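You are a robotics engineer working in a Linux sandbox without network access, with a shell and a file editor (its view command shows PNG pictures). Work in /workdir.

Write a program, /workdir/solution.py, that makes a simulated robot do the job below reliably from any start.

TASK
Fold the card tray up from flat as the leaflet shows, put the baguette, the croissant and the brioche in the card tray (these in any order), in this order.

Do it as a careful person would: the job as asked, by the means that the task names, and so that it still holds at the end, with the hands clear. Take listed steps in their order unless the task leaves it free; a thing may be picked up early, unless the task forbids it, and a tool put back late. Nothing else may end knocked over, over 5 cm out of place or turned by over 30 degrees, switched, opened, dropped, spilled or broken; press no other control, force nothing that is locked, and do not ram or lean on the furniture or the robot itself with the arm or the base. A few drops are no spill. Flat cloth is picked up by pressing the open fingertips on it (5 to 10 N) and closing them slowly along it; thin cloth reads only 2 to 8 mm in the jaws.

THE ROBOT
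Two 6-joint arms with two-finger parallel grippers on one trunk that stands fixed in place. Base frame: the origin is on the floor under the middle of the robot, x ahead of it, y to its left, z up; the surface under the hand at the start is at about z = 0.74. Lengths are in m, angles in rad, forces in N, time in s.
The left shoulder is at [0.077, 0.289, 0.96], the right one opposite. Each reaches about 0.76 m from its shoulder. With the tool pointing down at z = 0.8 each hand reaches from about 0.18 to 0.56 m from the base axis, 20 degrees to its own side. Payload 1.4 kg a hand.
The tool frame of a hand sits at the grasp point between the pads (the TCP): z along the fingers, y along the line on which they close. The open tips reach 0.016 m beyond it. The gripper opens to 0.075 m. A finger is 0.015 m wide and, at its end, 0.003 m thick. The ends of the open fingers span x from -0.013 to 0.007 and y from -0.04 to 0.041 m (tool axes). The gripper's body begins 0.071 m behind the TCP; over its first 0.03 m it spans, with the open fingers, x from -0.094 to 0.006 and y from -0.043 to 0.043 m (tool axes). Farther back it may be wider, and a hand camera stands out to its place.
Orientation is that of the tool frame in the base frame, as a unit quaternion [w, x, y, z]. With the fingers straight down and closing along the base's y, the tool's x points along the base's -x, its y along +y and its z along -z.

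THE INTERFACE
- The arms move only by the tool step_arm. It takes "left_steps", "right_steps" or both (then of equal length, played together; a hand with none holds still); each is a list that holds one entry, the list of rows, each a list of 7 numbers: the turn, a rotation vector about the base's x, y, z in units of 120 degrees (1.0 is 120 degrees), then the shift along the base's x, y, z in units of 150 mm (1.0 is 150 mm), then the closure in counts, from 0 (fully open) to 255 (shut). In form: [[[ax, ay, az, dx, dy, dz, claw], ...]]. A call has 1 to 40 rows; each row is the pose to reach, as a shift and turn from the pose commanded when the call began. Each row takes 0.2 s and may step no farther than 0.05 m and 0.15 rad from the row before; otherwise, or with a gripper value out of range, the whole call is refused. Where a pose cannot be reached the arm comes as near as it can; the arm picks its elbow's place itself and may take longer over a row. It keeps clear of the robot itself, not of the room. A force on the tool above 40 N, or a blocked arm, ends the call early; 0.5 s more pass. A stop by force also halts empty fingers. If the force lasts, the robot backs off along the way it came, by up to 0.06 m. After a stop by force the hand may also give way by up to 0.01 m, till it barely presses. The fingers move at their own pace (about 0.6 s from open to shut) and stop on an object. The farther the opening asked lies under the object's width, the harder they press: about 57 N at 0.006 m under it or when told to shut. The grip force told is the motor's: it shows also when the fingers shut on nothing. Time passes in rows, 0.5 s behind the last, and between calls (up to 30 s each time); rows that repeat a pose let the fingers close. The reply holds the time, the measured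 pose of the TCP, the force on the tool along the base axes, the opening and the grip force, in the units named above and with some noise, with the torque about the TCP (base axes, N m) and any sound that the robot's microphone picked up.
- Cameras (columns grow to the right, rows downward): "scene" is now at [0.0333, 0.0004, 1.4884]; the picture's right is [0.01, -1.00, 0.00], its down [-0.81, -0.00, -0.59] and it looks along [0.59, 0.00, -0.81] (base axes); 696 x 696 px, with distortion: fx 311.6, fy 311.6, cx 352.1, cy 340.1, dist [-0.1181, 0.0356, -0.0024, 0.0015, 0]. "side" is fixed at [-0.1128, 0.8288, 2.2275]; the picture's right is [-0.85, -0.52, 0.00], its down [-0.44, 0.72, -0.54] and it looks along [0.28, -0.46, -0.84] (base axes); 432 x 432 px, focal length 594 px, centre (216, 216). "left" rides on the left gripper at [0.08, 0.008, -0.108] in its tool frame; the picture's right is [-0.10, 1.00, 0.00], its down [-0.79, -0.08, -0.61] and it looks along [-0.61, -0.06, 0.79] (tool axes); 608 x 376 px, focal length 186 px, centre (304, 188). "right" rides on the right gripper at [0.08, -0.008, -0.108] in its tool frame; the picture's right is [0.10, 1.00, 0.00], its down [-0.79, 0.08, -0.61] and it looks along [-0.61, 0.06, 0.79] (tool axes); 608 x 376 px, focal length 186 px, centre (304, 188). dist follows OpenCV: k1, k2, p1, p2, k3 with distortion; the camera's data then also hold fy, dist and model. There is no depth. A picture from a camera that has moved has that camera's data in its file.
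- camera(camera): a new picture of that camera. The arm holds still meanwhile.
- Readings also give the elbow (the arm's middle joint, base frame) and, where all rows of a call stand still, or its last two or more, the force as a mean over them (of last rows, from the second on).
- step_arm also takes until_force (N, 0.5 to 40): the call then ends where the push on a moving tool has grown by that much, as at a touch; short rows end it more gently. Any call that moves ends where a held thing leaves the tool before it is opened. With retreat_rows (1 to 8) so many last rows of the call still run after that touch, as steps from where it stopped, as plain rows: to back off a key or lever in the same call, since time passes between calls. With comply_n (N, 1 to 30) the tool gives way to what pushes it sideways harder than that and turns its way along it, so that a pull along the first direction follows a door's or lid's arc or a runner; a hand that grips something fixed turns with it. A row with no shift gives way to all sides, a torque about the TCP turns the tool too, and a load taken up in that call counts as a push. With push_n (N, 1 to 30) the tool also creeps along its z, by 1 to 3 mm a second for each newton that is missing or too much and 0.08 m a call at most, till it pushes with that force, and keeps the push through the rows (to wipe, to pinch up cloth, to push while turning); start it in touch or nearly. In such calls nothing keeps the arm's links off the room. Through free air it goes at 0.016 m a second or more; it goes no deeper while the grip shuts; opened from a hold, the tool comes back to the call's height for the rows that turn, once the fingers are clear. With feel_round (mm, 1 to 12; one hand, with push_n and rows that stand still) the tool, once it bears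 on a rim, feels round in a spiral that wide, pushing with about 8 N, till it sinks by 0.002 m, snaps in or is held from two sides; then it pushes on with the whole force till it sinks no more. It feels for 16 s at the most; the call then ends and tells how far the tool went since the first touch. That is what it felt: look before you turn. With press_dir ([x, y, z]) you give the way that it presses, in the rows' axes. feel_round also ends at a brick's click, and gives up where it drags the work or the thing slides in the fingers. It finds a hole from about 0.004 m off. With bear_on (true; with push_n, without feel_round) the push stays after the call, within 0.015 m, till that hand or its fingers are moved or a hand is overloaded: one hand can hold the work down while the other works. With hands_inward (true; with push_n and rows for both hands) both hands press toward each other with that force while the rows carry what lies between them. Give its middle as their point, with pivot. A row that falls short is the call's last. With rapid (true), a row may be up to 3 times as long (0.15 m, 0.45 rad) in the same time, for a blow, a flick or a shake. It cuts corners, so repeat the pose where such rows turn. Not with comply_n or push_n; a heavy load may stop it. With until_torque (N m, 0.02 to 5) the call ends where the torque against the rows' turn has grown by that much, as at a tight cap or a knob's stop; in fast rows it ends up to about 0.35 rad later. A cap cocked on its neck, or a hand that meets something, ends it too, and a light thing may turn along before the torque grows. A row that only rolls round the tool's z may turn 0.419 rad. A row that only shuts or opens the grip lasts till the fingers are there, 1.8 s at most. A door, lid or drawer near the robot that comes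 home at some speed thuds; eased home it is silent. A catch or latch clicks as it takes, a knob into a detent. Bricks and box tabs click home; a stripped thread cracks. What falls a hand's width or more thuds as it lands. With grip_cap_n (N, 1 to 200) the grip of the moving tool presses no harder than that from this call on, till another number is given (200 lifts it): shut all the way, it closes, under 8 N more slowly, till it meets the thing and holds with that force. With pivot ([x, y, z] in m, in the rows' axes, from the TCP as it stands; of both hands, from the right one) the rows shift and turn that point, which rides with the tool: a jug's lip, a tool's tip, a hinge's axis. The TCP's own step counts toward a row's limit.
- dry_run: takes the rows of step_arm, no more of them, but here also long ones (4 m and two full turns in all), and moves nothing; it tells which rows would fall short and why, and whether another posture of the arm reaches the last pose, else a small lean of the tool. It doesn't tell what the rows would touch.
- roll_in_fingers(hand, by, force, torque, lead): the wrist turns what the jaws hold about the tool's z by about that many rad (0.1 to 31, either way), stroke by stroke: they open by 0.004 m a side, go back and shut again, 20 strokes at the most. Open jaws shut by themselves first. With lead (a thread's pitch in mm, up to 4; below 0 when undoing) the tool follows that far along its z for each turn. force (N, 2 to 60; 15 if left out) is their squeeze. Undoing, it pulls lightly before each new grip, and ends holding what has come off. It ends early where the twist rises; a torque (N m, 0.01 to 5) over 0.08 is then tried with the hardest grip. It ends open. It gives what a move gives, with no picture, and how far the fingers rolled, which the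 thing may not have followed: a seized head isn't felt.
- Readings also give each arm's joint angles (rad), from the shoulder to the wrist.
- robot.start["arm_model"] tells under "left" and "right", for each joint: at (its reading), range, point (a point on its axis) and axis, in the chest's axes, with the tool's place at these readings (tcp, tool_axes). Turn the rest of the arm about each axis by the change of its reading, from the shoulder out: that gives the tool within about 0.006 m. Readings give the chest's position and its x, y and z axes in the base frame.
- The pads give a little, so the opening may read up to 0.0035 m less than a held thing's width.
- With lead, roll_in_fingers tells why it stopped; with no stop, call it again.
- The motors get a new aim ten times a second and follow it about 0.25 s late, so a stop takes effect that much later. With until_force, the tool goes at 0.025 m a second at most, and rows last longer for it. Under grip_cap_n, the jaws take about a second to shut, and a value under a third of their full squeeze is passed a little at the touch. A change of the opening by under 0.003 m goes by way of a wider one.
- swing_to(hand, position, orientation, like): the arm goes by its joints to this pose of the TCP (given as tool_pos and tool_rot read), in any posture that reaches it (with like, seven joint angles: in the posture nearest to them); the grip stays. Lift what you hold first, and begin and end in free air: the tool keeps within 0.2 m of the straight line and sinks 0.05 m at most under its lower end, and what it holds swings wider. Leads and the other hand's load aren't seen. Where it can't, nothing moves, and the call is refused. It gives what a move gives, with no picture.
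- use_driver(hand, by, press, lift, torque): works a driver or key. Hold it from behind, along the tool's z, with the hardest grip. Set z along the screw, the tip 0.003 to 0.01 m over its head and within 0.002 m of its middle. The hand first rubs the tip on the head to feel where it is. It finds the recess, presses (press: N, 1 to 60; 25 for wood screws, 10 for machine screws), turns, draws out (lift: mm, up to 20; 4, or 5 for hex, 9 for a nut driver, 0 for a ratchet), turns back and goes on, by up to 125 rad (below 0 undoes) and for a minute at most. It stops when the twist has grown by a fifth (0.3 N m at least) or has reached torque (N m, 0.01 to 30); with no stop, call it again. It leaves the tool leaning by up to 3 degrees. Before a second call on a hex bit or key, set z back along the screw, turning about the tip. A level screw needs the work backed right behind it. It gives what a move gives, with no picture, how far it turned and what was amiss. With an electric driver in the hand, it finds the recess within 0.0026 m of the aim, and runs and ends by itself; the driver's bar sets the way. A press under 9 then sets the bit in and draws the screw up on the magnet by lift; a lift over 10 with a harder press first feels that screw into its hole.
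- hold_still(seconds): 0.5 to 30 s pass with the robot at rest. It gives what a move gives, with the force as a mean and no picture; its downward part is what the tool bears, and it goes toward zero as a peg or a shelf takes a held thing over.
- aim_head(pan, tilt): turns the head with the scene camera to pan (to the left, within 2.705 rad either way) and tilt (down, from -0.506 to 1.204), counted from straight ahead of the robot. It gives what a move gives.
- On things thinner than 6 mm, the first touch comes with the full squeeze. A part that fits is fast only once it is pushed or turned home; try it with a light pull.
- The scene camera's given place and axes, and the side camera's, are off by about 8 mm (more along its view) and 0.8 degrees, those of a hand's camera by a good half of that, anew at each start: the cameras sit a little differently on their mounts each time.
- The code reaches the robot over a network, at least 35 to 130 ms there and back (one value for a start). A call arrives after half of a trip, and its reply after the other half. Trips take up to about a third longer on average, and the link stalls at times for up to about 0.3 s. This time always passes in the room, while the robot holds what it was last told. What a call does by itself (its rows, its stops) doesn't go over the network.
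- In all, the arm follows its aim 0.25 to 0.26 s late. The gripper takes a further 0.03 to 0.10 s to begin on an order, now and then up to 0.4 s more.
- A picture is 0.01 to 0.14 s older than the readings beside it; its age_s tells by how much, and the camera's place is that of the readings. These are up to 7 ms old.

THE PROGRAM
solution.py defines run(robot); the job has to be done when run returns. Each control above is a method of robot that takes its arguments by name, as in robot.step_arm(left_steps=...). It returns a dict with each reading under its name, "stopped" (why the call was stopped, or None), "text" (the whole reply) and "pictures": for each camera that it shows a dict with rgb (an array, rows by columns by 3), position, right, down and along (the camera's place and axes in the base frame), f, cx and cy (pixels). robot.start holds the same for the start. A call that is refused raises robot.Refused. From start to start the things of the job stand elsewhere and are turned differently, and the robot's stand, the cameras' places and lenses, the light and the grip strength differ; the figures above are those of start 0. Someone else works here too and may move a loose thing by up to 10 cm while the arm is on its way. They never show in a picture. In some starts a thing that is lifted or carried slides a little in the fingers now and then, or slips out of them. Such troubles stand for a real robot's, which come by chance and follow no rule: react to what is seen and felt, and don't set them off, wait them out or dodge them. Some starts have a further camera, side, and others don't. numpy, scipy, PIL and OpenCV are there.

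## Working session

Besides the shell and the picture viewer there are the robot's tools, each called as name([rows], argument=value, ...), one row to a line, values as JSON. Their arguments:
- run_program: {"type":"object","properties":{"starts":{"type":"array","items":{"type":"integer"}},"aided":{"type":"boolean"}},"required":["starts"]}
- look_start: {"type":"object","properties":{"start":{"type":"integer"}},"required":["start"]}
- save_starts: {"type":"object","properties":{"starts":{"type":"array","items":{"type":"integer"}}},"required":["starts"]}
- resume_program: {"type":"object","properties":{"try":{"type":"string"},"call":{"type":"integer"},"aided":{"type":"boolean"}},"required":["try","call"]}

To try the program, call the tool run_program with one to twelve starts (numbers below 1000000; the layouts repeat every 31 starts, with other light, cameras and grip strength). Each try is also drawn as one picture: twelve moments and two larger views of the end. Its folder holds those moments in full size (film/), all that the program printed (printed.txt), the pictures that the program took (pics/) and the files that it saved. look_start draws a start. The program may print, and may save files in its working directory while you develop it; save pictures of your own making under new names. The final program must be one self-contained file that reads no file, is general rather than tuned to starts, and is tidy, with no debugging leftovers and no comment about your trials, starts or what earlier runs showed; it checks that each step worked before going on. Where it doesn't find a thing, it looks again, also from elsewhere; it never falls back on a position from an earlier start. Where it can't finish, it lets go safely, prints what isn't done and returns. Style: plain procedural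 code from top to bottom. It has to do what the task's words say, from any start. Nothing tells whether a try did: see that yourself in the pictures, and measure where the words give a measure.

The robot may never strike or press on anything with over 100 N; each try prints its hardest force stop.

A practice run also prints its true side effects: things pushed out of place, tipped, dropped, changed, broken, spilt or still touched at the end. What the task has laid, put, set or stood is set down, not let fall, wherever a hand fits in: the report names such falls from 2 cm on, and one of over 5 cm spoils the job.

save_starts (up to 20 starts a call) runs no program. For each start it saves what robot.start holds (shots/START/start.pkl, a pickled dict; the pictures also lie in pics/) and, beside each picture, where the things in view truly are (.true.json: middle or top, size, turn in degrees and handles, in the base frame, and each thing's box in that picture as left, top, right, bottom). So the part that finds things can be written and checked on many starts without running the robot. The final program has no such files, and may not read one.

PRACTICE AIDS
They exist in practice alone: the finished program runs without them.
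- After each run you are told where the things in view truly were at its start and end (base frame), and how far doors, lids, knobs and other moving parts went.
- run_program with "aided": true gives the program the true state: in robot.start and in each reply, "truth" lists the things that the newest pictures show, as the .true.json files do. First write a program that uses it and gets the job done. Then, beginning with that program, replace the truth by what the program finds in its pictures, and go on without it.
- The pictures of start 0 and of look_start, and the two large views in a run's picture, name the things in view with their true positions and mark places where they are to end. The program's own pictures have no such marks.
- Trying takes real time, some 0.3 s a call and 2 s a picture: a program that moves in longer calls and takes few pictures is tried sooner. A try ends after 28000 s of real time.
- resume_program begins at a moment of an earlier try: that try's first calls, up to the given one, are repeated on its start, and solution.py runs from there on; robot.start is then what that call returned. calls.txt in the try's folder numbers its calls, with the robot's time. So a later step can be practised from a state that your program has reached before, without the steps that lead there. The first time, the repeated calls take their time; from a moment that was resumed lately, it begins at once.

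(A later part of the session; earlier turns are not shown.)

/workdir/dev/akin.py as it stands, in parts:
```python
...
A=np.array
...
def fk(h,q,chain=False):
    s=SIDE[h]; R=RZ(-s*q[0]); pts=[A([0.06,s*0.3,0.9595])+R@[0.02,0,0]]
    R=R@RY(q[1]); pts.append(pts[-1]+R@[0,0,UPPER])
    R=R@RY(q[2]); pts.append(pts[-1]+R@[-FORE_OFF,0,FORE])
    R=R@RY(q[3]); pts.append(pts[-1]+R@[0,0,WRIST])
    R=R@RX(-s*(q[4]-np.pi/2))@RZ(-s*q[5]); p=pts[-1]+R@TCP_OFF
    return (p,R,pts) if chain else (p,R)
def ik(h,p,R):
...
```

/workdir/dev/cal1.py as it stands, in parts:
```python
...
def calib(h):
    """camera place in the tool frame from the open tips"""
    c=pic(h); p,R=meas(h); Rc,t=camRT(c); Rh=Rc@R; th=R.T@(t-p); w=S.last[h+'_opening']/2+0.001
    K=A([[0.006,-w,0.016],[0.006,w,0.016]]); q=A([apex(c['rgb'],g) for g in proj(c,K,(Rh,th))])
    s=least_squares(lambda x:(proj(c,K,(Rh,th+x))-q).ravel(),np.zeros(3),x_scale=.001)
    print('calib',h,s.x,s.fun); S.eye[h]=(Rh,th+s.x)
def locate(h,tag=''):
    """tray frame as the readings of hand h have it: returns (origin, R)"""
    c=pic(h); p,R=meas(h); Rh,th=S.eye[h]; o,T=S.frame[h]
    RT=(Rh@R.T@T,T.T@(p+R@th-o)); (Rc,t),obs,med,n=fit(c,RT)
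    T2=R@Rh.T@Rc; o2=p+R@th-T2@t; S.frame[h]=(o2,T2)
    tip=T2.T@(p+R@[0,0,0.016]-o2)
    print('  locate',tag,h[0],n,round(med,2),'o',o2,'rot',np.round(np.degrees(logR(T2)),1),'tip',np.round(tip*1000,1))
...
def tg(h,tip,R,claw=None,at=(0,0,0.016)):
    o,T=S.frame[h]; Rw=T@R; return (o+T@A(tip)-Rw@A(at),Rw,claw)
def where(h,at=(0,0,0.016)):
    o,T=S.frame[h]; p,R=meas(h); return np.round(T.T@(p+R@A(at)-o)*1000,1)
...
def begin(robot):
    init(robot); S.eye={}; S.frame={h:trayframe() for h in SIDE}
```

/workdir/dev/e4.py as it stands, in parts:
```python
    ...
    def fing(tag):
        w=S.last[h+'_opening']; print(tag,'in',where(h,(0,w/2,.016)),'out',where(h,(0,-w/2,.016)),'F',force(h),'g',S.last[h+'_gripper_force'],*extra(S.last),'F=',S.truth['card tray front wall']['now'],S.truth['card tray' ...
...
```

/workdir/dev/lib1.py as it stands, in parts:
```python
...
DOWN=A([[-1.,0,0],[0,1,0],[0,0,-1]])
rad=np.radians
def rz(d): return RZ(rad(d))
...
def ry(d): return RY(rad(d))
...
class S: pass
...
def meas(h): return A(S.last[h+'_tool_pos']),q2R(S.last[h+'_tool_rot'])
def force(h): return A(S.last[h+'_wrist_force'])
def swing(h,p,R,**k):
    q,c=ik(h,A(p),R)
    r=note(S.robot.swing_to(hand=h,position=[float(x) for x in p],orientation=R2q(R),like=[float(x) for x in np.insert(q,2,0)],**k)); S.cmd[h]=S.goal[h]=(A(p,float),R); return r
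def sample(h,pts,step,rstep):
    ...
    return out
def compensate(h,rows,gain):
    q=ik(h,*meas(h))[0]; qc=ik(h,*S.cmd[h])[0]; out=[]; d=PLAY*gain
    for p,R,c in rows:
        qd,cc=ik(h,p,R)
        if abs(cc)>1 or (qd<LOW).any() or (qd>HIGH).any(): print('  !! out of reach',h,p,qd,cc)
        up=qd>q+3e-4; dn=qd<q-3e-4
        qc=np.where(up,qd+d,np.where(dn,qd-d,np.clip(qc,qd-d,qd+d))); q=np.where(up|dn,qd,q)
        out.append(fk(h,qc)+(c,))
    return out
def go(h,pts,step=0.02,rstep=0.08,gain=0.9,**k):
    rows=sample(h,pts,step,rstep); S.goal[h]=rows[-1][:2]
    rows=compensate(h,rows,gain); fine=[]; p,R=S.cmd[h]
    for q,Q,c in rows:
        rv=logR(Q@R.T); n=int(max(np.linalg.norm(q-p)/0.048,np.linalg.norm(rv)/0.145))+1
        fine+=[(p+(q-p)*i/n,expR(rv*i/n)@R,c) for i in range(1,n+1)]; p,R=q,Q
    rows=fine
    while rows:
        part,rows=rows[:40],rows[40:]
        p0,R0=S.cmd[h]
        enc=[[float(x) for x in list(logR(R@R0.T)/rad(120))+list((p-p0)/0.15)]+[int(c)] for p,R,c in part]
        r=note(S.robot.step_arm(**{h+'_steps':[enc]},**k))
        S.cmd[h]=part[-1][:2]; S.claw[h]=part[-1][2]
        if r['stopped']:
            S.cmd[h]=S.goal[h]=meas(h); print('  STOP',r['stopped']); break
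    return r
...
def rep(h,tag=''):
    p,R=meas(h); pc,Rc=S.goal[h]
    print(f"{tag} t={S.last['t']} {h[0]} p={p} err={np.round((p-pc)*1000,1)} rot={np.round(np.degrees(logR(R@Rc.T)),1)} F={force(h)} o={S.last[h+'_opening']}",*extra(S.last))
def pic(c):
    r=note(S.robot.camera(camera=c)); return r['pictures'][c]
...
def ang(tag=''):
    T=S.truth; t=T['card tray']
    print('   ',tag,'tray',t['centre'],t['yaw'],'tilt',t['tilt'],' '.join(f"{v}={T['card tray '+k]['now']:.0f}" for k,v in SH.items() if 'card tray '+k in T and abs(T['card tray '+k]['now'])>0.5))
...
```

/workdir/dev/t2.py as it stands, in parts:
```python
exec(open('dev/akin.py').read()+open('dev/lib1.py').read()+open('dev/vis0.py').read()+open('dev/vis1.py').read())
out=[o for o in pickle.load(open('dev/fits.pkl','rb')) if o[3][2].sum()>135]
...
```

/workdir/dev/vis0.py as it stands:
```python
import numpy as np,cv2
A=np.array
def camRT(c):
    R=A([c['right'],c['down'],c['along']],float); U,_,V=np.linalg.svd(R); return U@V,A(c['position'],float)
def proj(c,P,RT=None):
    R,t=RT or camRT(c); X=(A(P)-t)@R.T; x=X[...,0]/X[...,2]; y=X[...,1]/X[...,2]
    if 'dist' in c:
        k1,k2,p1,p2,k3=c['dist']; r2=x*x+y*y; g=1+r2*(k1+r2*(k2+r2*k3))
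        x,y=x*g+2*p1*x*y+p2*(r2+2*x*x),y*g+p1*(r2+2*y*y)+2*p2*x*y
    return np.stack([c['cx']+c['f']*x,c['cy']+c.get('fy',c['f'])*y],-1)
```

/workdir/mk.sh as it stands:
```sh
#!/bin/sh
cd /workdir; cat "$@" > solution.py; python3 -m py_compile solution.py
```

run_program(starts=[1], aided=true)

```text
start 1: the program ran to its end; ended at 24 s after 33 calls; force stops 0; side effects: card tray is still touched; picture: runs/008_start1/film.png
truly, at the start (base frame, m): card tray middle [0.413, 0.098, 0.741], turned -84.0 degrees; baguette middle [0.496, -0.276, 0.77], turned -59.0 degrees; card tray inside top [0.417, 0.098, 0.742], turned -84.0 degrees; croissant middle [0.587, -0.426, 0.771], turned -59.0 degrees; brioche middle [0.515, -0.365, 0.78], turned -59.0 degrees; card tray front wall middle [0.303, 0.086, 0.741], turned to 0.0 degrees (shut 90.0, open 0.0); card tray right front ear middle [0.32, -0.061, 0.741], turned to 0.0 degrees (shut 90.0, open 0.0); card tray right outer wall middle [0.427, -0.035, 0.741], turned to 0.0 degrees (shut 90.0, open 0.0); card tray right wall top middle [0.43, -0.059, 0.741], turned to 0.0 degrees (shut 90.0, open 0.0); card tray right inner wall middle [0.432, -0.083, 0.741], turned to 0.0 degrees (shut 90.0, open 0.0); card tray left front ear middle [0.289, 0.233, 0.741], turned to 0.0 degrees (shut 90.0, open 0.0); card tray left outer wall middle [0.4, 0.23, 0.741], turned to 0.0 degrees (shut 90.0, open 0.0); card tray left wall top middle [0.397, 0.254, 0.741], turned to 0.0 degrees (shut 90.0, open 0.0); card tray back wall middle [0.523, 0.109, 0.741], turned to 0.0 degrees (shut 90.0, open 0.0); card tray right back ear middle [0.537, -0.038, 0.741], turned to 0.0 degrees (shut 90.0,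 open 0.0); card tray left inner wall middle [0.394, 0.278, 0.741], turned to 0.0 degrees (shut 90.0, open 0.0)
truly, at the end (base frame, m): card tray middle [0.412, 0.096, 0.741], turned -84.0 degrees; baguette middle [0.496, -0.276, 0.77], turned -59.0 degrees; card tray inside top [0.416, 0.096, 0.742], turned -84.0 degrees; croissant middle [0.587, -0.426, 0.771], turned -59.0 degrees; brioche middle [0.515, -0.365, 0.78], turned -59.0 degrees; card tray front wall middle [0.302, 0.085, 0.741], turned to 0.3 degrees (shut 90.0, open 0.0); card tray right front ear middle [0.318, -0.062, 0.741], turned to 0.1 degrees (shut 90.0, open 0.0); card tray right outer wall middle [0.425, -0.037, 0.741], turned to 0.1 degrees (shut 90.0, open 0.0); card tray right wall top middle [0.427, -0.061, 0.741], turned to -0.0 degrees (shut 90.0, open 0.0); card tray right inner wall middle [0.43, -0.085, 0.741], turned to -0.0 degrees (shut 90.0, open 0.0); card tray left front ear middle [0.289, 0.232, 0.741], turned to 0.1 degrees (shut 90.0, open 0.0); card tray left outer wall middle [0.399, 0.228, 0.741], turned to 0.0 degrees (shut 90.0, open 0.0); card tray back wall middle [0.522, 0.106, 0.741], turned to 0.0 degrees (shut 90.0, open 0.0); card tray left wall top middle [0.397, 0.252, 0.741], turned to -0.0 degrees (shut 90.0, open 0.0); card tray right back ear middle [0.535, -0.041, 0.741], turned to 0.1 degrees (shut 90.0, open 0.0); card tray left inner wall middle [0.394, 0.276, 0.741], turned to -0.0 degrees (shut 90.0, open 0.0)
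truly, parts that move: card tray front wall turns from 90 (shut) to 0 (open) degrees: 0 at the start, 0 to 0.3 on the way, 0.3 at the end; card tray right front ear turns from 90 (shut) to 0 (open) degrees: 0 at the start, 0 to 0.1 on the way, 0.1 at the end; card tray right outer wall turns from 90 (shut) to 0 (open) degrees: 0 at the start, 0 to 0.1 on the way, 0.1 at the end; card tray right wall top turns from 90 (shut) to 0 (open) degrees: 0 at the start, 0 to 0 on the way, -0 at the end; card tray right inner wall turns from 90 (shut) to 0 (open) degrees: 0 at the start, 0 to 0 on the way, -0 at the end; card tray left front ear turns from 90 (shut) to 0 (open) degrees: 0 at the start, 0 to 0.1 on the way, 0.1 at the end; card tray left outer wall turns from 90 (shut) to 0 (open) degrees: 0 at the start, 0 to 0 on the way, 0 at the end; card tray left wall top turns from 90 (shut) to 0 (open) degrees: 0 at the start, 0 to 0 on the way, -0 at the end
calib left [-0.0039  0.      0.004 ] [-0.0438 -0.504   0.0424  0.4877]
  locate  l 143 0.06 o [0.4122 0.0982 0.7374] rot [0.3 1.1 7.8] tip [-31.2   1.4 124.3]
  locate  l 90 0.04 o [0.4095 0.1024 0.7388] rot [0.8 0.9 7.9] tip [-106.1  -39.5   18.7]
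  locate  l 81 0.05 o [0.4104 0.1011 0.7377] rot [0.6 0.6 7.8] tip [-105.5  -39.2    5.5]
down in [-73.7 -39.2   8.2] out [-137.3  -39.3    2.7] F [ 0.8 -0.2 10.4] g 0.0 F= 0.0 [0.413, 0.098, 0.741]
(0.06, -5) in [-76.  -38.5   7.1] out [-135.6  -38.5    2.4] F [-3.5  2.4 14. ] g 0.1 F= 0.0 [0.413, 0.098, 0.741]
(0.056, -3) in [-79.  -39.    4.5] out [-135.   -38.8    2.7] F [-5.3  3.7 10.2] g 0.4 F= 0.0 [0.413, 0.098, 0.741]
(0.052, -1) in [-78.  -39.9   4.5] out [-129.9  -40.     4. ] F [-7.2  2.5  9.6] g 0.0 F= 0.1 [0.414, 0.097, 0.741]
(0.048, 2) in [-79.7 -40.4   4.9] out [-127.2  -40.4    7.2] F [-6.5  2.2  8. ] g 0.1 F= 0.3 [0.416, 0.097, 0.741]
(0.044, 5) in [-79.8 -40.3   5.2] out [-124.   -40.6    9.7] F [-7.   2.8  8. ] g 0.0 F= 0.3 [0.416, 0.097, 0.741]
(0.04, 8) in [-81.  -40.5   5.6] out [-120.6  -40.8   12.1] F [-6.6  2.9  7.3] g 0.0 F= 0.3 [0.416, 0.097, 0.741]
(0.035, 12) in [-82.3 -40.5   6.3] out [-116.2  -40.8   14.5] F [-5.4  2.1  7. ] g 0.1 F= 0.3 [0.415, 0.096, 0.741]
(0.03, 12) in [-82.8 -40.6   6. ] out [-111.6  -40.9   13. ] F [-7.4  2.3  7.7] g 0.1 F= 0.3 [0.414, 0.096, 0.741]
(0.02, 12) in [-83.4 -40.9   6. ] out [-102.9  -41.    10.7] F [-6.2  0.9  8.7] g 0.1 F= 0.3 [0.413, 0.096, 0.741]
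(0.01, 6) in [-84.5 -41.8   6.1] out [-94.3 -41.8   7.6] F [ 1.5 -3.6  6.7] g 0.0 F= 0.3 [0.413, 0.096, 0.741]
(0, 0) in [-83.9 -42.2   5.5] out [-83.9 -42.2   5.5] F [ 0.9 -3.1  8.1] g 43.8 F= 0.3 [0.412, 0.096, 0.741]
    end tray [0.412, 0.096, 0.741] -84.0 tilt 0
```

```bash
cd /workdir; cat >> dev/akin.py <<'E'
def jac(h,q):
    p,R=fk(h,q); J=np.zeros((6,6))
    for i in range(6):
        d=np.zeros(6); d[i]=1e-5; p2,R2=fk(h,q+d); J[:3,i]=(p2-p)/1e-5; D=R2@R.T; J[3:,i]=A([D[2,1],D[0,2],D[1,0]])/1e-5
    return J
E
python3 - <<'E'
exec(open('dev/akin.py').read()+open('dev/lib1.py').read())
for s in (1,20):
    L,M,T=pickle.load(open(f'runs/005_start{s}/id.pkl','rb'))
    for hh in ('left','right'):
        X=[];Y=[]
        for i,(h,pc,Rc,r) in enumerate(L):
            if h!=hh or i%3==0: continue
            q=A(r[h+'_joint angles'])[[0,1,3,4,5,6]]; qc=ik(h,pc,Rc)[0]
            X.append(qc-q); Y.append(-jac(h,q).T@np.r_[r[h+'_wrist_force'],r[h+'_wrist_torque']])
        X=A(X);Y=A(Y); o=''
        for j in range(6):
            k=np.polyfit(X[:,j],Y[:,j],1); o+=f' k={k[0]:.1f} b={k[1]:.2f} r={np.corrcoef(X[:,j],Y[:,j])[0,1]:.2f} |'
        print(s,hh,o)
E
```

```text
1 left  k=27.6 b=0.10 r=0.65 | k=-18.2 b=-0.02 r=-0.62 | k=93.2 b=0.12 r=0.90 | k=-23.5 b=-0.03 r=-0.33 | k=-0.0 b=-0.04 r=-0.00 | k=6.1 b=-0.00 r=0.55 |
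1 right  k=29.9 b=-0.05 r=0.61 | k=-26.4 b=-0.03 r=-0.75 | k=96.4 b=-0.03 r=0.95 | k=-36.5 b=0.08 r=-0.50 | k=-4.9 b=0.02 r=-0.44 | k=5.5 b=-0.01 r=0.44 |
20 left  k=39.1 b=0.18 r=0.69 | k=-21.7 b=-0.10 r=-0.64 | k=109.9 b=-0.02 r=0.96 | k=-27.3 b=-0.02 r=-0.33 | k=0.1 b=-0.07 r=0.01 | k=4.5 b=0.01 r=0.35 |
20 right  k=27.0 b=-0.00 r=0.51 | k=-23.7 b=0.05 r=-0.74 | k=101.6 b=0.08 r=0.96 | k=-41.2 b=0.04 r=-0.49 | k=-5.8 b=-0.01 r=-0.42 | k=4.5 b=-0.01 r=0.37 |
```

```bash
cd /workdir; python3 - <<'E'
exec(open('dev/akin.py').read()+open('dev/lib1.py').read()+open('dev/vis0.py').read()+open('dev/vis1.py').read()+open('dev/cal1.py').read())
import glob,json
fs=sorted(glob.glob('runs/008_start1/pics/*_left.png'))
ws=[.075,.075,.075,.064,.064,.06,.056,.052,.048,.044,.04,.035,.03,.02,.01,0]
print(len(fs))
for f,w in zip(fs,ws):
    im=cv2.imread(f)[:,:,::-1]; c=json.load(open(f[:-3]+'json'))
    o=[]
    for sg in (-1,1):
        g=A([303.5+sg*w*1360/2,165-sg*w*110/2])
        x0,y0=int(g[0])-8,int(g[1])-10
        gg=cv2.resize(im[y0:y0+18,x0:x0+17].max(2).astype(np.float32),None,fx=6,fy=6,interpolation=cv2.INTER_CUBIC)
        thr=(gg.min()+np.median(gg[:20]))/2; ys,xs=np.nonzero(gg<thr); top=ys.min(); m=ys<top+9
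        o.append([x0+(xs[m].mean()+.5)/6-.5,y0+(top+.5)/6-.5])
    o=A(o); print(w,o.round(1).ravel(),np.linalg.norm(o[1]-o[0]).round(2))
a=cv2.imread(fs[-1])[150:200,275:335]; b=cv2.imread(fs[-3])[150:200,275:335]
P=pickle.load(open('runs/006_start1/fing.pkl','rb'))
c=P[0][1]['rgb'][5:55,280:340,::-1]
cv2.imwrite('v/a.png',cv2.resize(np.hstack([a,b,c]),None,fx=8,fy=8,interpolation=cv2.INTER_CUBIC))
# side profile of the finger, back-projected on the tool's y=0 plane
n,c,(pl,Rl),_=P[0]; Rc,t=camRT(c)
x,z=np.meshgrid(np.arange(-0.11,0.03,0.00025),np.arange(-0.10,0.03,0.00025))
m=proj(c,pl+np.stack([x,0*x,z],-1)@Rl.T).astype(np.float32)
im=cv2.remap(c['rgb'],m[...,0],m[...,1],cv2.INTER_CUBIC); im=(255*(im/255)**.6).astype(np.uint8)
for k in range(14): cv2.line(im,(k*40,510),(k*40,520),(255,0,0)); cv2.putText(im,str(-110+k*10),(k*40,505),0,.35,(255,0,0))
for k in range(13): cv2.line(im,(0,k*40),(10,k*40),(255,0,0)); cv2.putText(im,str(-100+k*10),(12,k*40),0,.35,(255,0,0))
a=cv2.imread('v/a.png'); cv2.imwrite('v/a.png',np.hstack([np.pad(a,((0,im.shape[0]-400),(0,0),(0,0))),im[:,:,::-1]]))
E
```

```text
16
0.075 [252.2 169.8 355.9 159.9] 104.16
0.075 [252.2 169.8 355.9 159.9] 104.1
0.075 [252.2 169.8 355.9 159.9] 104.12
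0.064 [259.3 168.6 348.3 160.6] 89.42
0.064 [262.8 168.4 348.2 160.6] 85.74
0.06 [266.6 167.4 345.5 160.8] 79.13
0.056 [267.8 167.6 342.8 160.9] 75.36
0.052 [267.5 164.8 340.  161.2] 72.62
0.048 [269.7 162.2 337.  161.6] 67.38
0.044 [268.7 161.9 334.9 161.8] 66.14
0.04 [274.7 167.4 334.4 161.9] 59.95
0.035 [278.1 167.2 329.3 162.4] 51.4
0.03 [281.6 166.8 326.3 162.8] 44.88
0.02 [289.5 166.2 316.  163.2] 26.68
0.01 [300.8 163.6 308.2 163.2] 7.4
0 [303.3 164.8 303.3 164.8] 0.0
```

View /workdir/v/a.png

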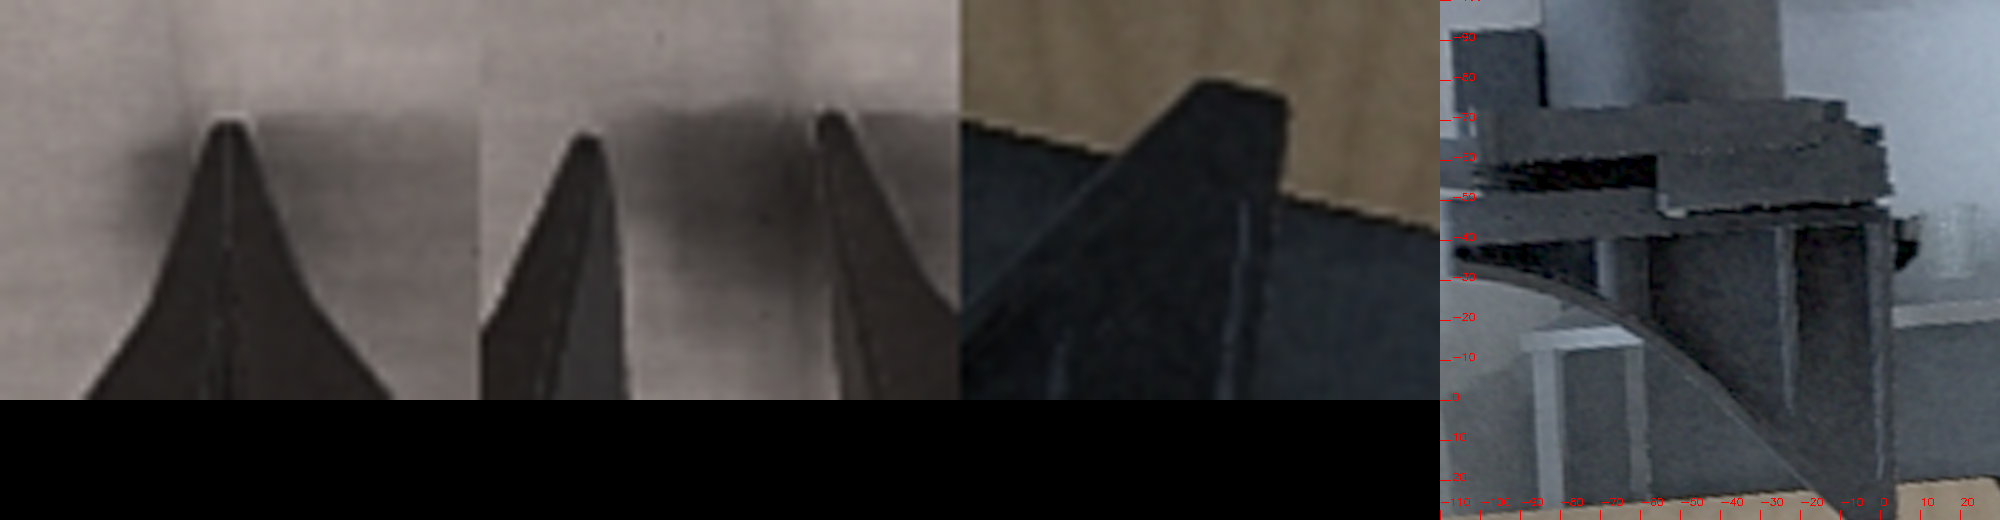

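```bash
cd /workdir; sed -i "s|/2+0.001$|/2+0.002|" dev/cal1.py; python3 - <<'E'
s=open('/workdir/dev/lib1.py').read()
s=s.replace("def compensate(h,rows,gain):","STIFF=A([80,80,80,15,12,10.])\ndef compensate(h,rows,gain,F):")
s=s.replace("q=ik(h,*meas(h))[0]; qc=ik(h,*S.cmd[h])[0]; out=[]","q=ik(h,*meas(h))[0]; qc=ik(h,*S.cmd[h])[0]-S.push.get(h,0); out=[]")
s=s.replace("        out.append(fk(h,qc)+(c,))","        J=jac(h,qd); S.push[h]=(J[:3].T@F+J[3:].T@np.cross(R@[0,0,0.016],F))/STIFF\n        out.append(fk(h,qc+S.push[h])+(c,))")
s=s.replace("gain=0.9,**k):","gain=0.9,F=(0,0,0),**k):").replace("compensate(h,rows,gain); fine","compensate(h,rows,gain,S.frame[h][1]@A(F,float)); fine")
s=s.replace("S.cmd[h]=S.goal[h]=(A(p,float),R); return r","S.cmd[h]=S.goal[h]=(A(p,float),R); S.push[h]=0; return r")
open('/workdir/dev/lib1.py','w').write(s)
E
cat > dev/e5.py <<'E'
def now(n): return S.truth['card tray '+n]['now']
def run(robot):
    begin(robot); h='left'
    swing('right',[0.25,-0.4,0.95],DOWN)
    swing(h,*tg(h,[-0.03,0,0.12],DOWN)[:2]); go(h,[(None,None,0)]*2); calib(h); locate(h)
    R=rz(90)@DOWN; at=(0.006,0,0.016)
    go(h,[tg(h,[0,0.21,0.1],R,255,at)])
    Rr=rz(35)@ry(-20)@DOWN
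    swing('right',*tg('right',[0,-0.07,0.1],Rr)[:2]); go('right',[tg('right',[0,-0.07,0.01],Rr,255)]); go('right',[tg('right',[0,-0.07,0.0],Rr)],F=(0,0,-8),step=0.005); rep('right')
    go(h,[tg(h,[0,0.21,0.02],R,255,at)]); locate(h)
    def st(tag): print(tag,where(h,at),force(h),S.truth['card tray']['centre'],now('left outer wall'),now('left wall top'),now('left inner wall'))
    go(h,[tg(h,[0,0.207,0.003],R,255,at)],step=0.005); st('hover')
    go(h,[tg(h,[0,0.205,-0.002],R,255,at)],step=0.002,F=(0,0,-1)); locate(h); st('down')
    go(h,[tg(h,[0,0.202,-0.001],R,255,at)],step=0.002,F=(0,-3,0)); pic(h); st('push')
    for a in (2,4,7,10,15,20,30,45):
        r=0.091
        go(h,[tg(h,[0,0.111+r*np.cos(rad(a)),-0.001+r*np.sin(rad(a))],R,255,at)],step=0.003,F=(0,-3*np.cos(rad(a)),-2*np.sin(rad(a))+0.5)); st(a)
        if a in (7,20,45): pic(h)
    pic('scene'); ang('end')
E
./mk.sh dev/akin.py dev/lib1.py dev/vis0.py dev/vis1.py dev/cal1.py dev/e5.py
```

```text
(no output)
```

run_program(starts=[1], aided=true)

```text
start 1: the program ran to its end; ended at 29 s after 28 calls; force stops 0; side effects: card tray is still touched; picture: runs/009_start1/film.png
truly, at the start (base frame, m): card tray middle [0.413, 0.098, 0.741], turned -84.0 degrees; baguette middle [0.496, -0.276, 0.77], turned -59.0 degrees; card tray inside top [0.417, 0.098, 0.742], turned -84.0 degrees; croissant middle [0.587, -0.426, 0.771], turned -59.0 degrees; brioche middle [0.515, -0.365, 0.78], turned -59.0 degrees; card tray front wall middle [0.303, 0.086, 0.741], turned to 0.0 degrees (shut 90.0, open 0.0); card tray right front ear middle [0.32, -0.061, 0.741], turned to 0.0 degrees (shut 90.0, open 0.0); card tray right outer wall middle [0.427, -0.035, 0.741],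 turned to 0.0 degrees (shut 90.0, open 0.0); card tray right wall top middle [0.43, -0.059, 0.741], turned to 0.0 degrees (shut 90.0, open 0.0); card tray right inner wall middle [0.432, -0.083, 0.741], turned to 0.0 degrees (shut 90.0, open 0.0); card tray left front ear middle [0.289, 0.233, 0.741], turned to 0.0 degrees (shut 90.0, open 0.0); card tray left outer wall middle [0.4, 0.23, 0.741], turned to 0.0 degrees (shut 90.0, open 0.0); card tray left wall top middle [0.397, 0.254, 0.741], turned to 0.0 degrees (shut 90.0, open 0.0); card tray back wall middle [0.523, 0.109, 0.741], turned to 0.0 degrees (shut 90.0, open 0.0); card tray right back ear middle [0.537, -0.038, 0.741], turned to 0.0 degrees (shut 90.0, open 0.0); card tray left inner wall middle [0.394, 0.278, 0.741], turned to 0.0 degrees (shut 90.0, open 0.0)
truly, at the end (base frame, m): card tray middle [0.414, 0.098, 0.741], turned -84.0 degrees; baguette middle [0.496, -0.276, 0.77], turned -59.0 degrees; card tray inside top [0.418, 0.098, 0.742], turned -84.0 degrees; croissant middle [0.587, -0.426, 0.771], turned -59.0 degrees; brioche middle [0.515, -0.365, 0.78], turned -59.0 degrees; card tray right outer wall middle [0.428, -0.035, 0.741], turned to 0.0 degrees (shut 90.0, open 0.0); card tray left inner wall middle [0.395, 0.278, 0.741], turned to 0.0 degrees (shut 90.0, open 0.0); card tray left wall top middle [0.397, 0.254, 0.741], turned to -0.0 degrees (shut 90.0, open 0.0); card tray left outer wall middle [0.4, 0.23, 0.741], turned to 0.0 degrees (shut 90.0, open 0.0); card tray right wall top middle [0.43, -0.059, 0.741], turned to -0.0 degrees (shut 90.0, open 0.0); card tray right inner wall middle [0.433, -0.083, 0.741], turned to -0.0 degrees (shut 90.0, open 0.0); card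 tray right front ear middle [0.321, -0.061, 0.741], turned to 0.0 degrees (shut 90.0, open 0.0); card tray front wall middle [0.304, 0.086, 0.741], turned to 0.0 degrees (shut 90.0, open 0.0); card tray left front ear middle [0.29, 0.233, 0.741], turned to -0.0 degrees (shut 90.0, open 0.0); card tray left back ear middle [0.507, 0.256, 0.741], turned to -0.0 degrees (shut 90.0, open 0.0); card tray right back ear middle [0.538, -0.038, 0.741], turned to 0.0 degrees (shut 90.0, open 0.0)
truly, parts that move: card tray front wall turns from 90 (shut) to 0 (open) degrees: 0 at the start, 0 to 0 on the way, 0 at the end; card tray right front ear turns from 90 (shut) to 0 (open) degrees: 0 at the start, 0 to 0 on the way, 0 at the end; card tray right outer wall turns from 90 (shut) to 0 (open) degrees: 0 at the start, 0 to 0 on the way, 0 at the end; card tray right wall top turns from 90 (shut) to 0 (open) degrees: 0 at the start, 0 to 0 on the way, -0 at the end; card tray right inner wall turns from 90 (shut) to 0 (open) degrees: 0 at the start, 0 to 0 on the way, -0 at the end; card tray left front ear turns from 90 (shut) to 0 (open) degrees: 0 at the start, 0 to 0 on the way, -0 at the end; card tray left outer wall turns from 90 (shut) to 0 (open) degrees: 0 at the start, 0 to 0 on the way, 0 at the end; card tray left wall top turns from 90 (shut) to 0 (open) degrees: 0 at the start, 0 to 0 on the way, -0 at the end
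calib left [-0.002   0.0003  0.0008] [-0.043  -0.4937  0.0416  0.4775]
  locate  l 142 0.05 o [0.4104 0.0982 0.7404] rot [0.3 1.1 7.8] tip [-28.9   0.7 121.1]
 t=12.2 r p=[0.4104 0.0218 0.7577] err=[-5.8 -3.   1.7] rot=[-0.8  0.6  0.3] F=[-1.1 -1.2 12.1] o=0.0
  locate  l 58 0.05 o [0.4201 0.0999 0.7357] rot [0.6 1.6 8.1] tip [-15.5 215.2  20.5]
hover [  0.9 207.6   3.3] [-4.4 -0.4  1.7] [0.413, 0.098, 0.741] 0.0 -0.0 -0.0
  locate  l 56 0.06 o [0.4212 0.098  0.7353] rot [0.8 1.5 7.9] tip [ -3.  215.6  -1.1]
down [ -3.  209.6  -1.1] [0.9 2.8 5. ] [0.413, 0.098, 0.741] 0.0 -0.0 -0.0
push [ -3.  202.1   0. ] [-3.5  3.3  1.3] [0.413, 0.097, 0.741] 0.0 -0.0 0.0
2 [ -1.9 202.4   0.8] [-0.4  1.7 -3.2] [0.413, 0.097, 0.741] 0.0 -0.0 0.0
4 [ -2.4 189.5   6.4] [-0.3  0.5 -3.1] [0.414, 0.097, 0.741] 0.0 -0.0 0.0
7 [ -2.2 189.4  10.9] [-0.2  0.3 -2.9] [0.414, 0.097, 0.741] 0.0 -0.0 0.0
10 [ -3.  189.4  14.7] [ 0.4 -0.2 -2.5] [0.414, 0.097, 0.741] 0.0 -0.0 0.0
15 [ -1.3 189.5  24.2] [-0.4 -0.1 -2.7] [0.414, 0.097, 0.741] 0.0 -0.0 0.0
20 [ -2.3 186.9  30.5] [ 1.   0.6 -3.4] [0.414, 0.097, 0.741] 0.0 -0.0 0.0
30 [ -3.3 180.1  43.4] [-0.9  0.9 -3.2] [0.414, 0.097, 0.741] 0.0 -0.0 0.0
45 [ -3.5 167.6  62.1] [ 0.1  1.5 -3.5] [0.414, 0.098, 0.741] 0.0 -0.0 0.0
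    end tray [0.414, 0.098, 0.741] -84.0 tilt 0
```

```bash
cd /workdir; cat > dev/e6.py <<'E'
def now(n): return S.truth['card tray '+n]['now']
def run(robot):
    begin(robot); h='left'
    swing('right',[0.25,-0.4,0.95],DOWN)
    swing(h,*tg(h,[-0.03,0,0.12],DOWN)[:2]); go(h,[(None,None,0)]*2); calib(h); locate(h)
    go(h,[tg(h,[0,0,0.01],DOWN,0)]); go(h,[tg(h,[0,0,0.0],DOWN)],F=(0,0,-3),step=0.005)
    go(h,[tg(h,[-0.05,0,0.0],DOWN)],F=(-1,0,-3),step=0.005); rep(h); ang()
    go(h,[tg(h,[-0.07,0,0.12],DOWN)]); 
    o,T=S.frame[h]; S.frame[h]=(o+T@[-0.045,0,0],T); locate(h); ang()
    R=ry(-40)@rz(180)@DOWN; R=ry(-40)@rz(-90)@DOWN; at=(0,0,0.016)
    go(h,[tg(h,[-0.17,0.03,0.08],R,255,at)]); 
    go(h,[tg(h,[-0.15,0.03,-0.015],R,255,at)]); rep(h)
    def st(tag): print(tag,where(h,at),force(h),S.truth['card tray']['centre'],S.truth['card tray']['tilt'],now('front wall'),now('left front ear'))
    go(h,[tg(h,[-0.122,0.03,-0.015],R,255,at)],step=0.005); pic('scene'); st('under')
    for v,z in [(-.122,-.005),(-.122,0.005),(-.122,.015),(-.118,.025),(-.11,0.03),(-.1,0.033),(-0.12,0.02),(-0.15,0.02)]:
        go(h,[tg(h,[v,0.03,z],R,255,at)],step=0.003); st((v,z))
    pic('scene'); ang('end')
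E
./mk.sh dev/akin.py dev/lib1.py dev/vis0.py dev/vis1.py dev/cal1.py dev/e6.py
```

```text
(no output)
```

run_program(starts=[1], aided=true)

```text
start 1: the program ran to its end; ended at 31 s after 23 calls; force stops 0; side effects: none; picture: runs/010_start1/film.png
truly, at the start (base frame, m): card tray middle [0.413, 0.098, 0.741], turned -84.0 degrees; baguette middle [0.496, -0.276, 0.77], turned -59.0 degrees; card tray inside top [0.417, 0.098, 0.742], turned -84.0 degrees; croissant middle [0.587, -0.426, 0.771], turned -59.0 degrees; brioche middle [0.515, -0.365, 0.78], turned -59.0 degrees; card tray front wall middle [0.303, 0.086, 0.741], turned to 0.0 degrees (shut 90.0, open 0.0); card tray right front ear middle [0.32, -0.061, 0.741], turned to 0.0 degrees (shut 90.0, open 0.0); card tray right outer wall middle [0.427, -0.035, 0.741], turned to 0.0 degrees (shut 90.0, open 0.0); card tray right wall top middle [0.43, -0.059, 0.741], turned to 0.0 degrees (shut 90.0, open 0.0); card tray right inner wall middle [0.432, -0.083, 0.741], turned to 0.0 degrees (shut 90.0, open 0.0); card tray left front ear middle [0.289, 0.233, 0.741], turned to 0.0 degrees (shut 90.0, open 0.0); card tray left outer wall middle [0.4, 0.23, 0.741], turned to 0.0 degrees (shut 90.0, open 0.0); card tray left wall top middle [0.397, 0.254, 0.741], turned to 0.0 degrees (shut 90.0, open 0.0); card tray back wall middle [0.523, 0.109, 0.741], turned to 0.0 degrees (shut 90.0, open 0.0); card tray right back ear middle [0.537, -0.038, 0.741], turned to 0.0 degrees (shut 90.0, open 0.0); card tray left inner wall middle [0.394, 0.278, 0.741], turned to 0.0 degrees (shut 90.0, open 0.0)
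truly, at the end (base frame, m): card tray middle [0.379, 0.095, 0.741], turned -83.0 degrees; baguette middle [0.496, -0.276, 0.77], turned -59.0 degrees; card tray inside top [0.383, 0.095, 0.742], turned -83.0 degrees; croissant middle [0.587, -0.426, 0.771], turned -59.0 degrees; brioche middle [0.515, -0.365, 0.78], turned -59.0 degrees; card tray front wall middle [0.269, 0.082, 0.741], turned to 0.1 degrees (shut 90.0, open 0.0); card tray left front ear middle [0.253, 0.229, 0.741], turned to 0.0 degrees (shut 90.0, open 0.0); card tray right front ear middle [0.288, -0.065, 0.741], turned to 0.0 degrees (shut 90.0, open 0.0); card tray left outer wall middle [0.363, 0.227, 0.741], turned to 0.0 degrees (shut 90.0, open 0.0); card tray left wall top middle [0.36, 0.251, 0.741], turned to -0.0 degrees (shut 90.0, open 0.0); card tray right outer wall middle [0.394, -0.037, 0.741], turned to 0.0 degrees (shut 90.0, open 0.0); card tray left inner wall middle [0.358, 0.275, 0.741], turned to -0.0 degrees (shut 90.0, open 0.0); card tray right wall top middle [0.397, -0.062, 0.741], turned to 0.0 degrees (shut 90.0, open 0.0); card tray right inner wall middle [0.4, -0.085, 0.741], turned to -0.0 degrees (shut 90.0, open 0.0); card tray back wall middle [0.489, 0.107, 0.741], turned to 0.1 degrees (shut 90.0, open 0.0); card tray left back ear middle [0.47, 0.254, 0.741], turned to 0.0 degrees (shut 90.0, open 0.0)
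truly, parts that move: card tray front wall turns from 90 (shut) to 0 (open) degrees: 0 at the start, 0 to 0.1 on the way, 0.1 at the end; card tray right front ear turns from 90 (shut) to 0 (open) degrees: 0 at the start, 0 to 0 on the way, 0 at the end; card tray right outer wall turns from 90 (shut) to 0 (open) degrees: 0 at the start, 0 to 0 on the way, 0 at the end; card tray right wall top turns from 90 (shut) to 0 (open) degrees: 0 at the start, 0 to 0 on the way, 0 at the end; card tray right inner wall turns from 90 (shut) to 0 (open) degrees: 0 at the start, 0 to 0 on the way, -0 at the end; card tray left front ear turns from 90 (shut) to 0 (open) degrees: 0 at the start, 0 to 0 on the way, 0 at the end; card tray left outer wall turns from 90 (shut) to 0 (open) degrees: 0 at the start, 0 to 0 on the way, 0 at the end; card tray left wall top turns from 90 (shut) to 0 (open) degrees: 0 at the start, 0 to 0 on the way, -0 at the end
calib left [-0.002   0.0004  0.0009] [-0.0464 -0.5378  0.0448  0.5201]
  locate  l 143 0.05 o [0.4103 0.0982 0.7404] rot [0.3 1.1 7.8] tip [-28.3   0.7 121.3]
 t=8.8 l p=[0.3703 0.0912 0.7589] err=[ 9.2 -0.1  1.6] rot=[-0.3 -1.8 -0.3] F=[ 6.8 -1.4  3.8] o=0.075
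     tray [0.38, 0.095, 0.741] -83.0 tilt 0 
  locate  l 112 0.05 o [0.3766 0.0958 0.7414] rot [0.3 1.  8.5] tip [-34.8  -2.4 118. ]
     tray [0.379, 0.095, 0.741] -83.0 tilt 0 
 t=16.3 l p=[0.2437 0.1018 0.7801] err=[30.1  0.1 38.7] rot=[-7.3  6.6 21.5] F=[-1.  -1.9  1.9] o=0.0 left hand out of reach, approached as far as the arm can: row 4 (row 4: the arm would meet the robot's body; short by 0.01 m and 0.0 rad)
under [-96.6  34.1  20.5] [-2.6  2.5  1.6] [0.379, 0.095, 0.741] 0 0.1 0.0
(-0.122, -0.005) [-96.2  34.8  27.4] [-0.4  0.6 -2.3] [0.379, 0.095, 0.741] 0 0.1 0.0
(-0.122, 0.005) [-96.4  35.6  37.3] [-0.8 -1.1 -3.2] [0.379, 0.095, 0.741] 0 0.1 0.0
(-0.122, 0.015) [-92.8  24.   50.2] [ 0.  -0.1 -3.5] [0.379, 0.095, 0.741] 0 0.1 0.0
(-0.118, 0.025) [-91.   22.8  59.3] [-0.9 -0.4 -3.4] [0.379, 0.095, 0.741] 0 0.1 0.0
(-0.11, 0.03) [-83.5  21.   64.8] [-0.8 -0.1 -3.3] [0.379, 0.095, 0.741] 0 0.1 0.0
(-0.1, 0.033) [-72.   20.8  68.4] [-1.2 -0.8 -3.1] [0.379, 0.095, 0.741] 0 0.1 0.0
(-0.12, 0.02) [-91.1  31.1  57.5] [1.4 0.8 2. ] [0.379, 0.095, 0.741] 0 0.1 0.0
(-0.15, 0.02) [-120.    21.    56.7] [ 0.6  1.  -0.6] [0.379, 0.095, 0.741] 0 0.1 0.0
    end tray [0.379, 0.095, 0.741] -83.0 tilt 0
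```

```bash
cd /workdir; sed -i 's/\[-0.05,0,0.0\]/[-0.055,0,0.0]/; s/ry(-40)@rz(-90)/ry(-38)@rz(-90)/; s/,0.03,/,0.06,/g' dev/e6.py; ./mk.sh dev/akin.py dev/lib1.py dev/vis0.py dev/vis1.py dev/cal1.py dev/e6.py
```

```text
(no output)
```

run_program(starts=[5], aided=true)

```text
start 5: the program ran to its end; ended at 34 s after 23 calls; force stops 0; side effects: none; picture: runs/011_start5/film.png
truly, at the start (base frame, m): card tray middle [0.48, 0.07, 0.741], turned -83.0 degrees; baguette middle [0.619, -0.279, 0.77], turned 15.0 degrees; card tray inside top [0.484, 0.07, 0.742], turned -83.0 degrees; croissant middle [0.788, -0.234, 0.771], turned 15.0 degrees; brioche middle [0.71, -0.286, 0.78], turned 15.0 degrees; card tray front wall middle [0.37, 0.056, 0.741], turned to 0.0 degrees (shut 90.0, open 0.0); card tray right front ear middle [0.39, -0.091, 0.741], turned to 0.0 degrees (shut 90.0, open 0.0); card tray left front ear middle [0.354, 0.203, 0.741], turned to 0.0 degrees (shut 90.0, open 0.0); card tray right outer wall middle [0.496, -0.062, 0.741], turned to 0.0 degrees (shut 90.0, open 0.0); card tray left outer wall middle [0.464, 0.202, 0.741], turned to 0.0 degrees (shut 90.0, open 0.0); card tray right wall top middle [0.499, -0.086, 0.741], turned to 0.0 degrees (shut 90.0, open 0.0); card tray left wall top middle [0.461, 0.226, 0.741], turned to 0.0 degrees (shut 90.0, open 0.0); card tray right inner wall middle [0.502, -0.11, 0.741], turned to 0.0 degrees (shut 90.0, open 0.0); card tray left inner wall middle [0.458, 0.25, 0.741], turned to 0.0 degrees (shut 90.0, open 0.0); card tray back wall middle [0.59, 0.083, 0.741], turned to 0.0 degrees (shut 90.0, open 0.0); card tray right back ear middle [0.606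, -0.064, 0.741], turned to 0.0 degrees (shut 90.0, open 0.0)
truly, at the end (base frame, m): card tray middle [0.442, 0.065, 0.741], turned -82.0 degrees; baguette middle [0.619, -0.279, 0.77], turned 15.0 degrees; card tray inside top [0.446, 0.065, 0.742], turned -82.0 degrees; croissant middle [0.788, -0.234, 0.771], turned 15.0 degrees; brioche middle [0.71, -0.286, 0.78], turned 15.0 degrees; card tray front wall middle [0.332, 0.05, 0.741], turned to 0.1 degrees (shut 90.0, open 0.0); card tray left front ear middle [0.313, 0.196, 0.741], turned to -0.1 degrees (shut 90.0, open 0.0); card tray left outer wall middle [0.423, 0.196, 0.741], turned to 0.0 degrees (shut 90.0, open 0.0); card tray left wall top middle [0.42, 0.22, 0.741], turned to -0.0 degrees (shut 90.0, open 0.0); card tray left inner wall middle [0.417, 0.244, 0.741], turned to -0.0 degrees (shut 90.0, open 0.0); card tray right front ear middle [0.354, -0.097, 0.741], turned to 0.0 degrees (shut 90.0, open 0.0); card tray right outer wall middle [0.46, -0.067, 0.741], turned to 0.0 degrees (shut 90.0, open 0.0); card tray right wall top middle [0.463, -0.091, 0.741], turned to -0.0 degrees (shut 90.0, open 0.0); card tray back wall middle [0.551, 0.08, 0.741], turned to 0.1 degrees (shut 90.0, open 0.0); card tray left back ear middle [0.529, 0.226, 0.741], turned to 0.1 degrees (shut 90.0, open 0.0); card tray right inner wall middle [0.466, -0.115, 0.741], turned to -0.0 degrees (shut 90.0, open 0.0)
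truly, parts that move: card tray front wall turns from 90 (shut) to 0 (open) degrees: 0 at the start, 0 to 0.1 on the way, 0.1 at the end; card tray right front ear turns from 90 (shut) to 0 (open) degrees: 0 at the start, 0 to 0 on the way, 0 at the end; card tray left front ear turns from 90 (shut) to 0 (open) degrees: 0 at the start, -0.1 to 0 on the way, -0.1 at the end; card tray right outer wall turns from 90 (shut) to 0 (open) degrees: 0 at the start, 0 to 0 on the way, 0 at the end; card tray left outer wall turns from 90 (shut) to 0 (open) degrees: 0 at the start, 0 to 0 on the way, 0 at the end; card tray right wall top turns from 90 (shut) to 0 (open) degrees: 0 at the start, 0 to 0 on the way, -0 at the end; card tray left wall top turns from 90 (shut) to 0 (open) degrees: 0 at the start, 0 to 0 on the way, -0 at the end; card tray right inner wall turns from 90 (shut) to 0 (open) degrees: 0 at the start, 0 to 0 on the way, -0 at the end
calib left [-0.0091 -0.0011  0.008 ] [-0.0195 -0.2249  0.0188  0.2168]
  locate  l 117 0.06 o [0.4762 0.0735 0.7403] rot [0.7 2.2 7.8] tip [-33.3  -1.5 122. ]
 t=9.4 l p=[0.4297 0.0651 0.7598] err=[ 7.3 -0.8  1.5] rot=[-0.3 -1.6 -0.3] F=[ 8.4 -1.8  3.7] o=0.075
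     tray [0.442, 0.065, 0.741] -82.0 tilt 0 
  locate  l 86 0.05 o [0.4387 0.0687 0.7411] rot [0.7 2.  8.8] tip [-31.6  -1.  116.5]
     tray [0.442, 0.065, 0.741] -82.0 tilt 0 
 t=18.1 l p=[0.2683 0.1075 0.7557] err=[-3.3  4.  10.7] rot=[0.7 0.1 0.4] F=[-0.4  0.5  2.4] o=0.0 left hand out of reach, approached as far as the arm can: row 5 (row 5: the arm would meet the robot's body; short by 0.013 m and 0.0 rad) the left wrist leant on something, up to 7 N
under [-124.4   59.2   -3.3] [-2.6  2.9  1.9] [0.442, 0.065, 0.741] 0 0.1 -0.1
(-0.122, -0.005) [-125.7   65.2    4.4] [ 0.  -3.3 -2.9] [0.442, 0.065, 0.741] 0 0.1 -0.1
(-0.122, 0.005) [-123.7   60.9   16.1] [-1.3 -1.2 -3.2] [0.442, 0.065, 0.741] 0 0.1 -0.1
(-0.122, 0.015) [-123.1   61.1   25.8] [-0.2  0.5 -2.8] [0.442, 0.065, 0.741] 0 0.1 -0.1
(-0.118, 0.025) [-120.1   60.    35.6] [-0.2 -0.3 -3.5] [0.442, 0.065, 0.741] 0 0.1 -0.1
(-0.11, 0.03) [-111.9   60.8   40.7] [-0.7  0.5 -4. ] [0.442, 0.065, 0.741] 0 0.1 -0.1
(-0.1, 0.033) [-102.2   61.8   42.5] [-2.3  2.  -0.2] [0.442, 0.065, 0.741] 0 0.1 -0.1
(-0.12, 0.02) [-122.7   62.3   31.3] [0.6 0.  2.7] [0.442, 0.065, 0.741] 0 0.1 -0.1
(-0.15, 0.02) [-154.2   63.1   31.1] [ 2.1 -2.5 -2.9] [0.442, 0.065, 0.741] 0 0.1 -0.1
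    end tray [0.442, 0.065, 0.741] -82.0 tilt 0
```

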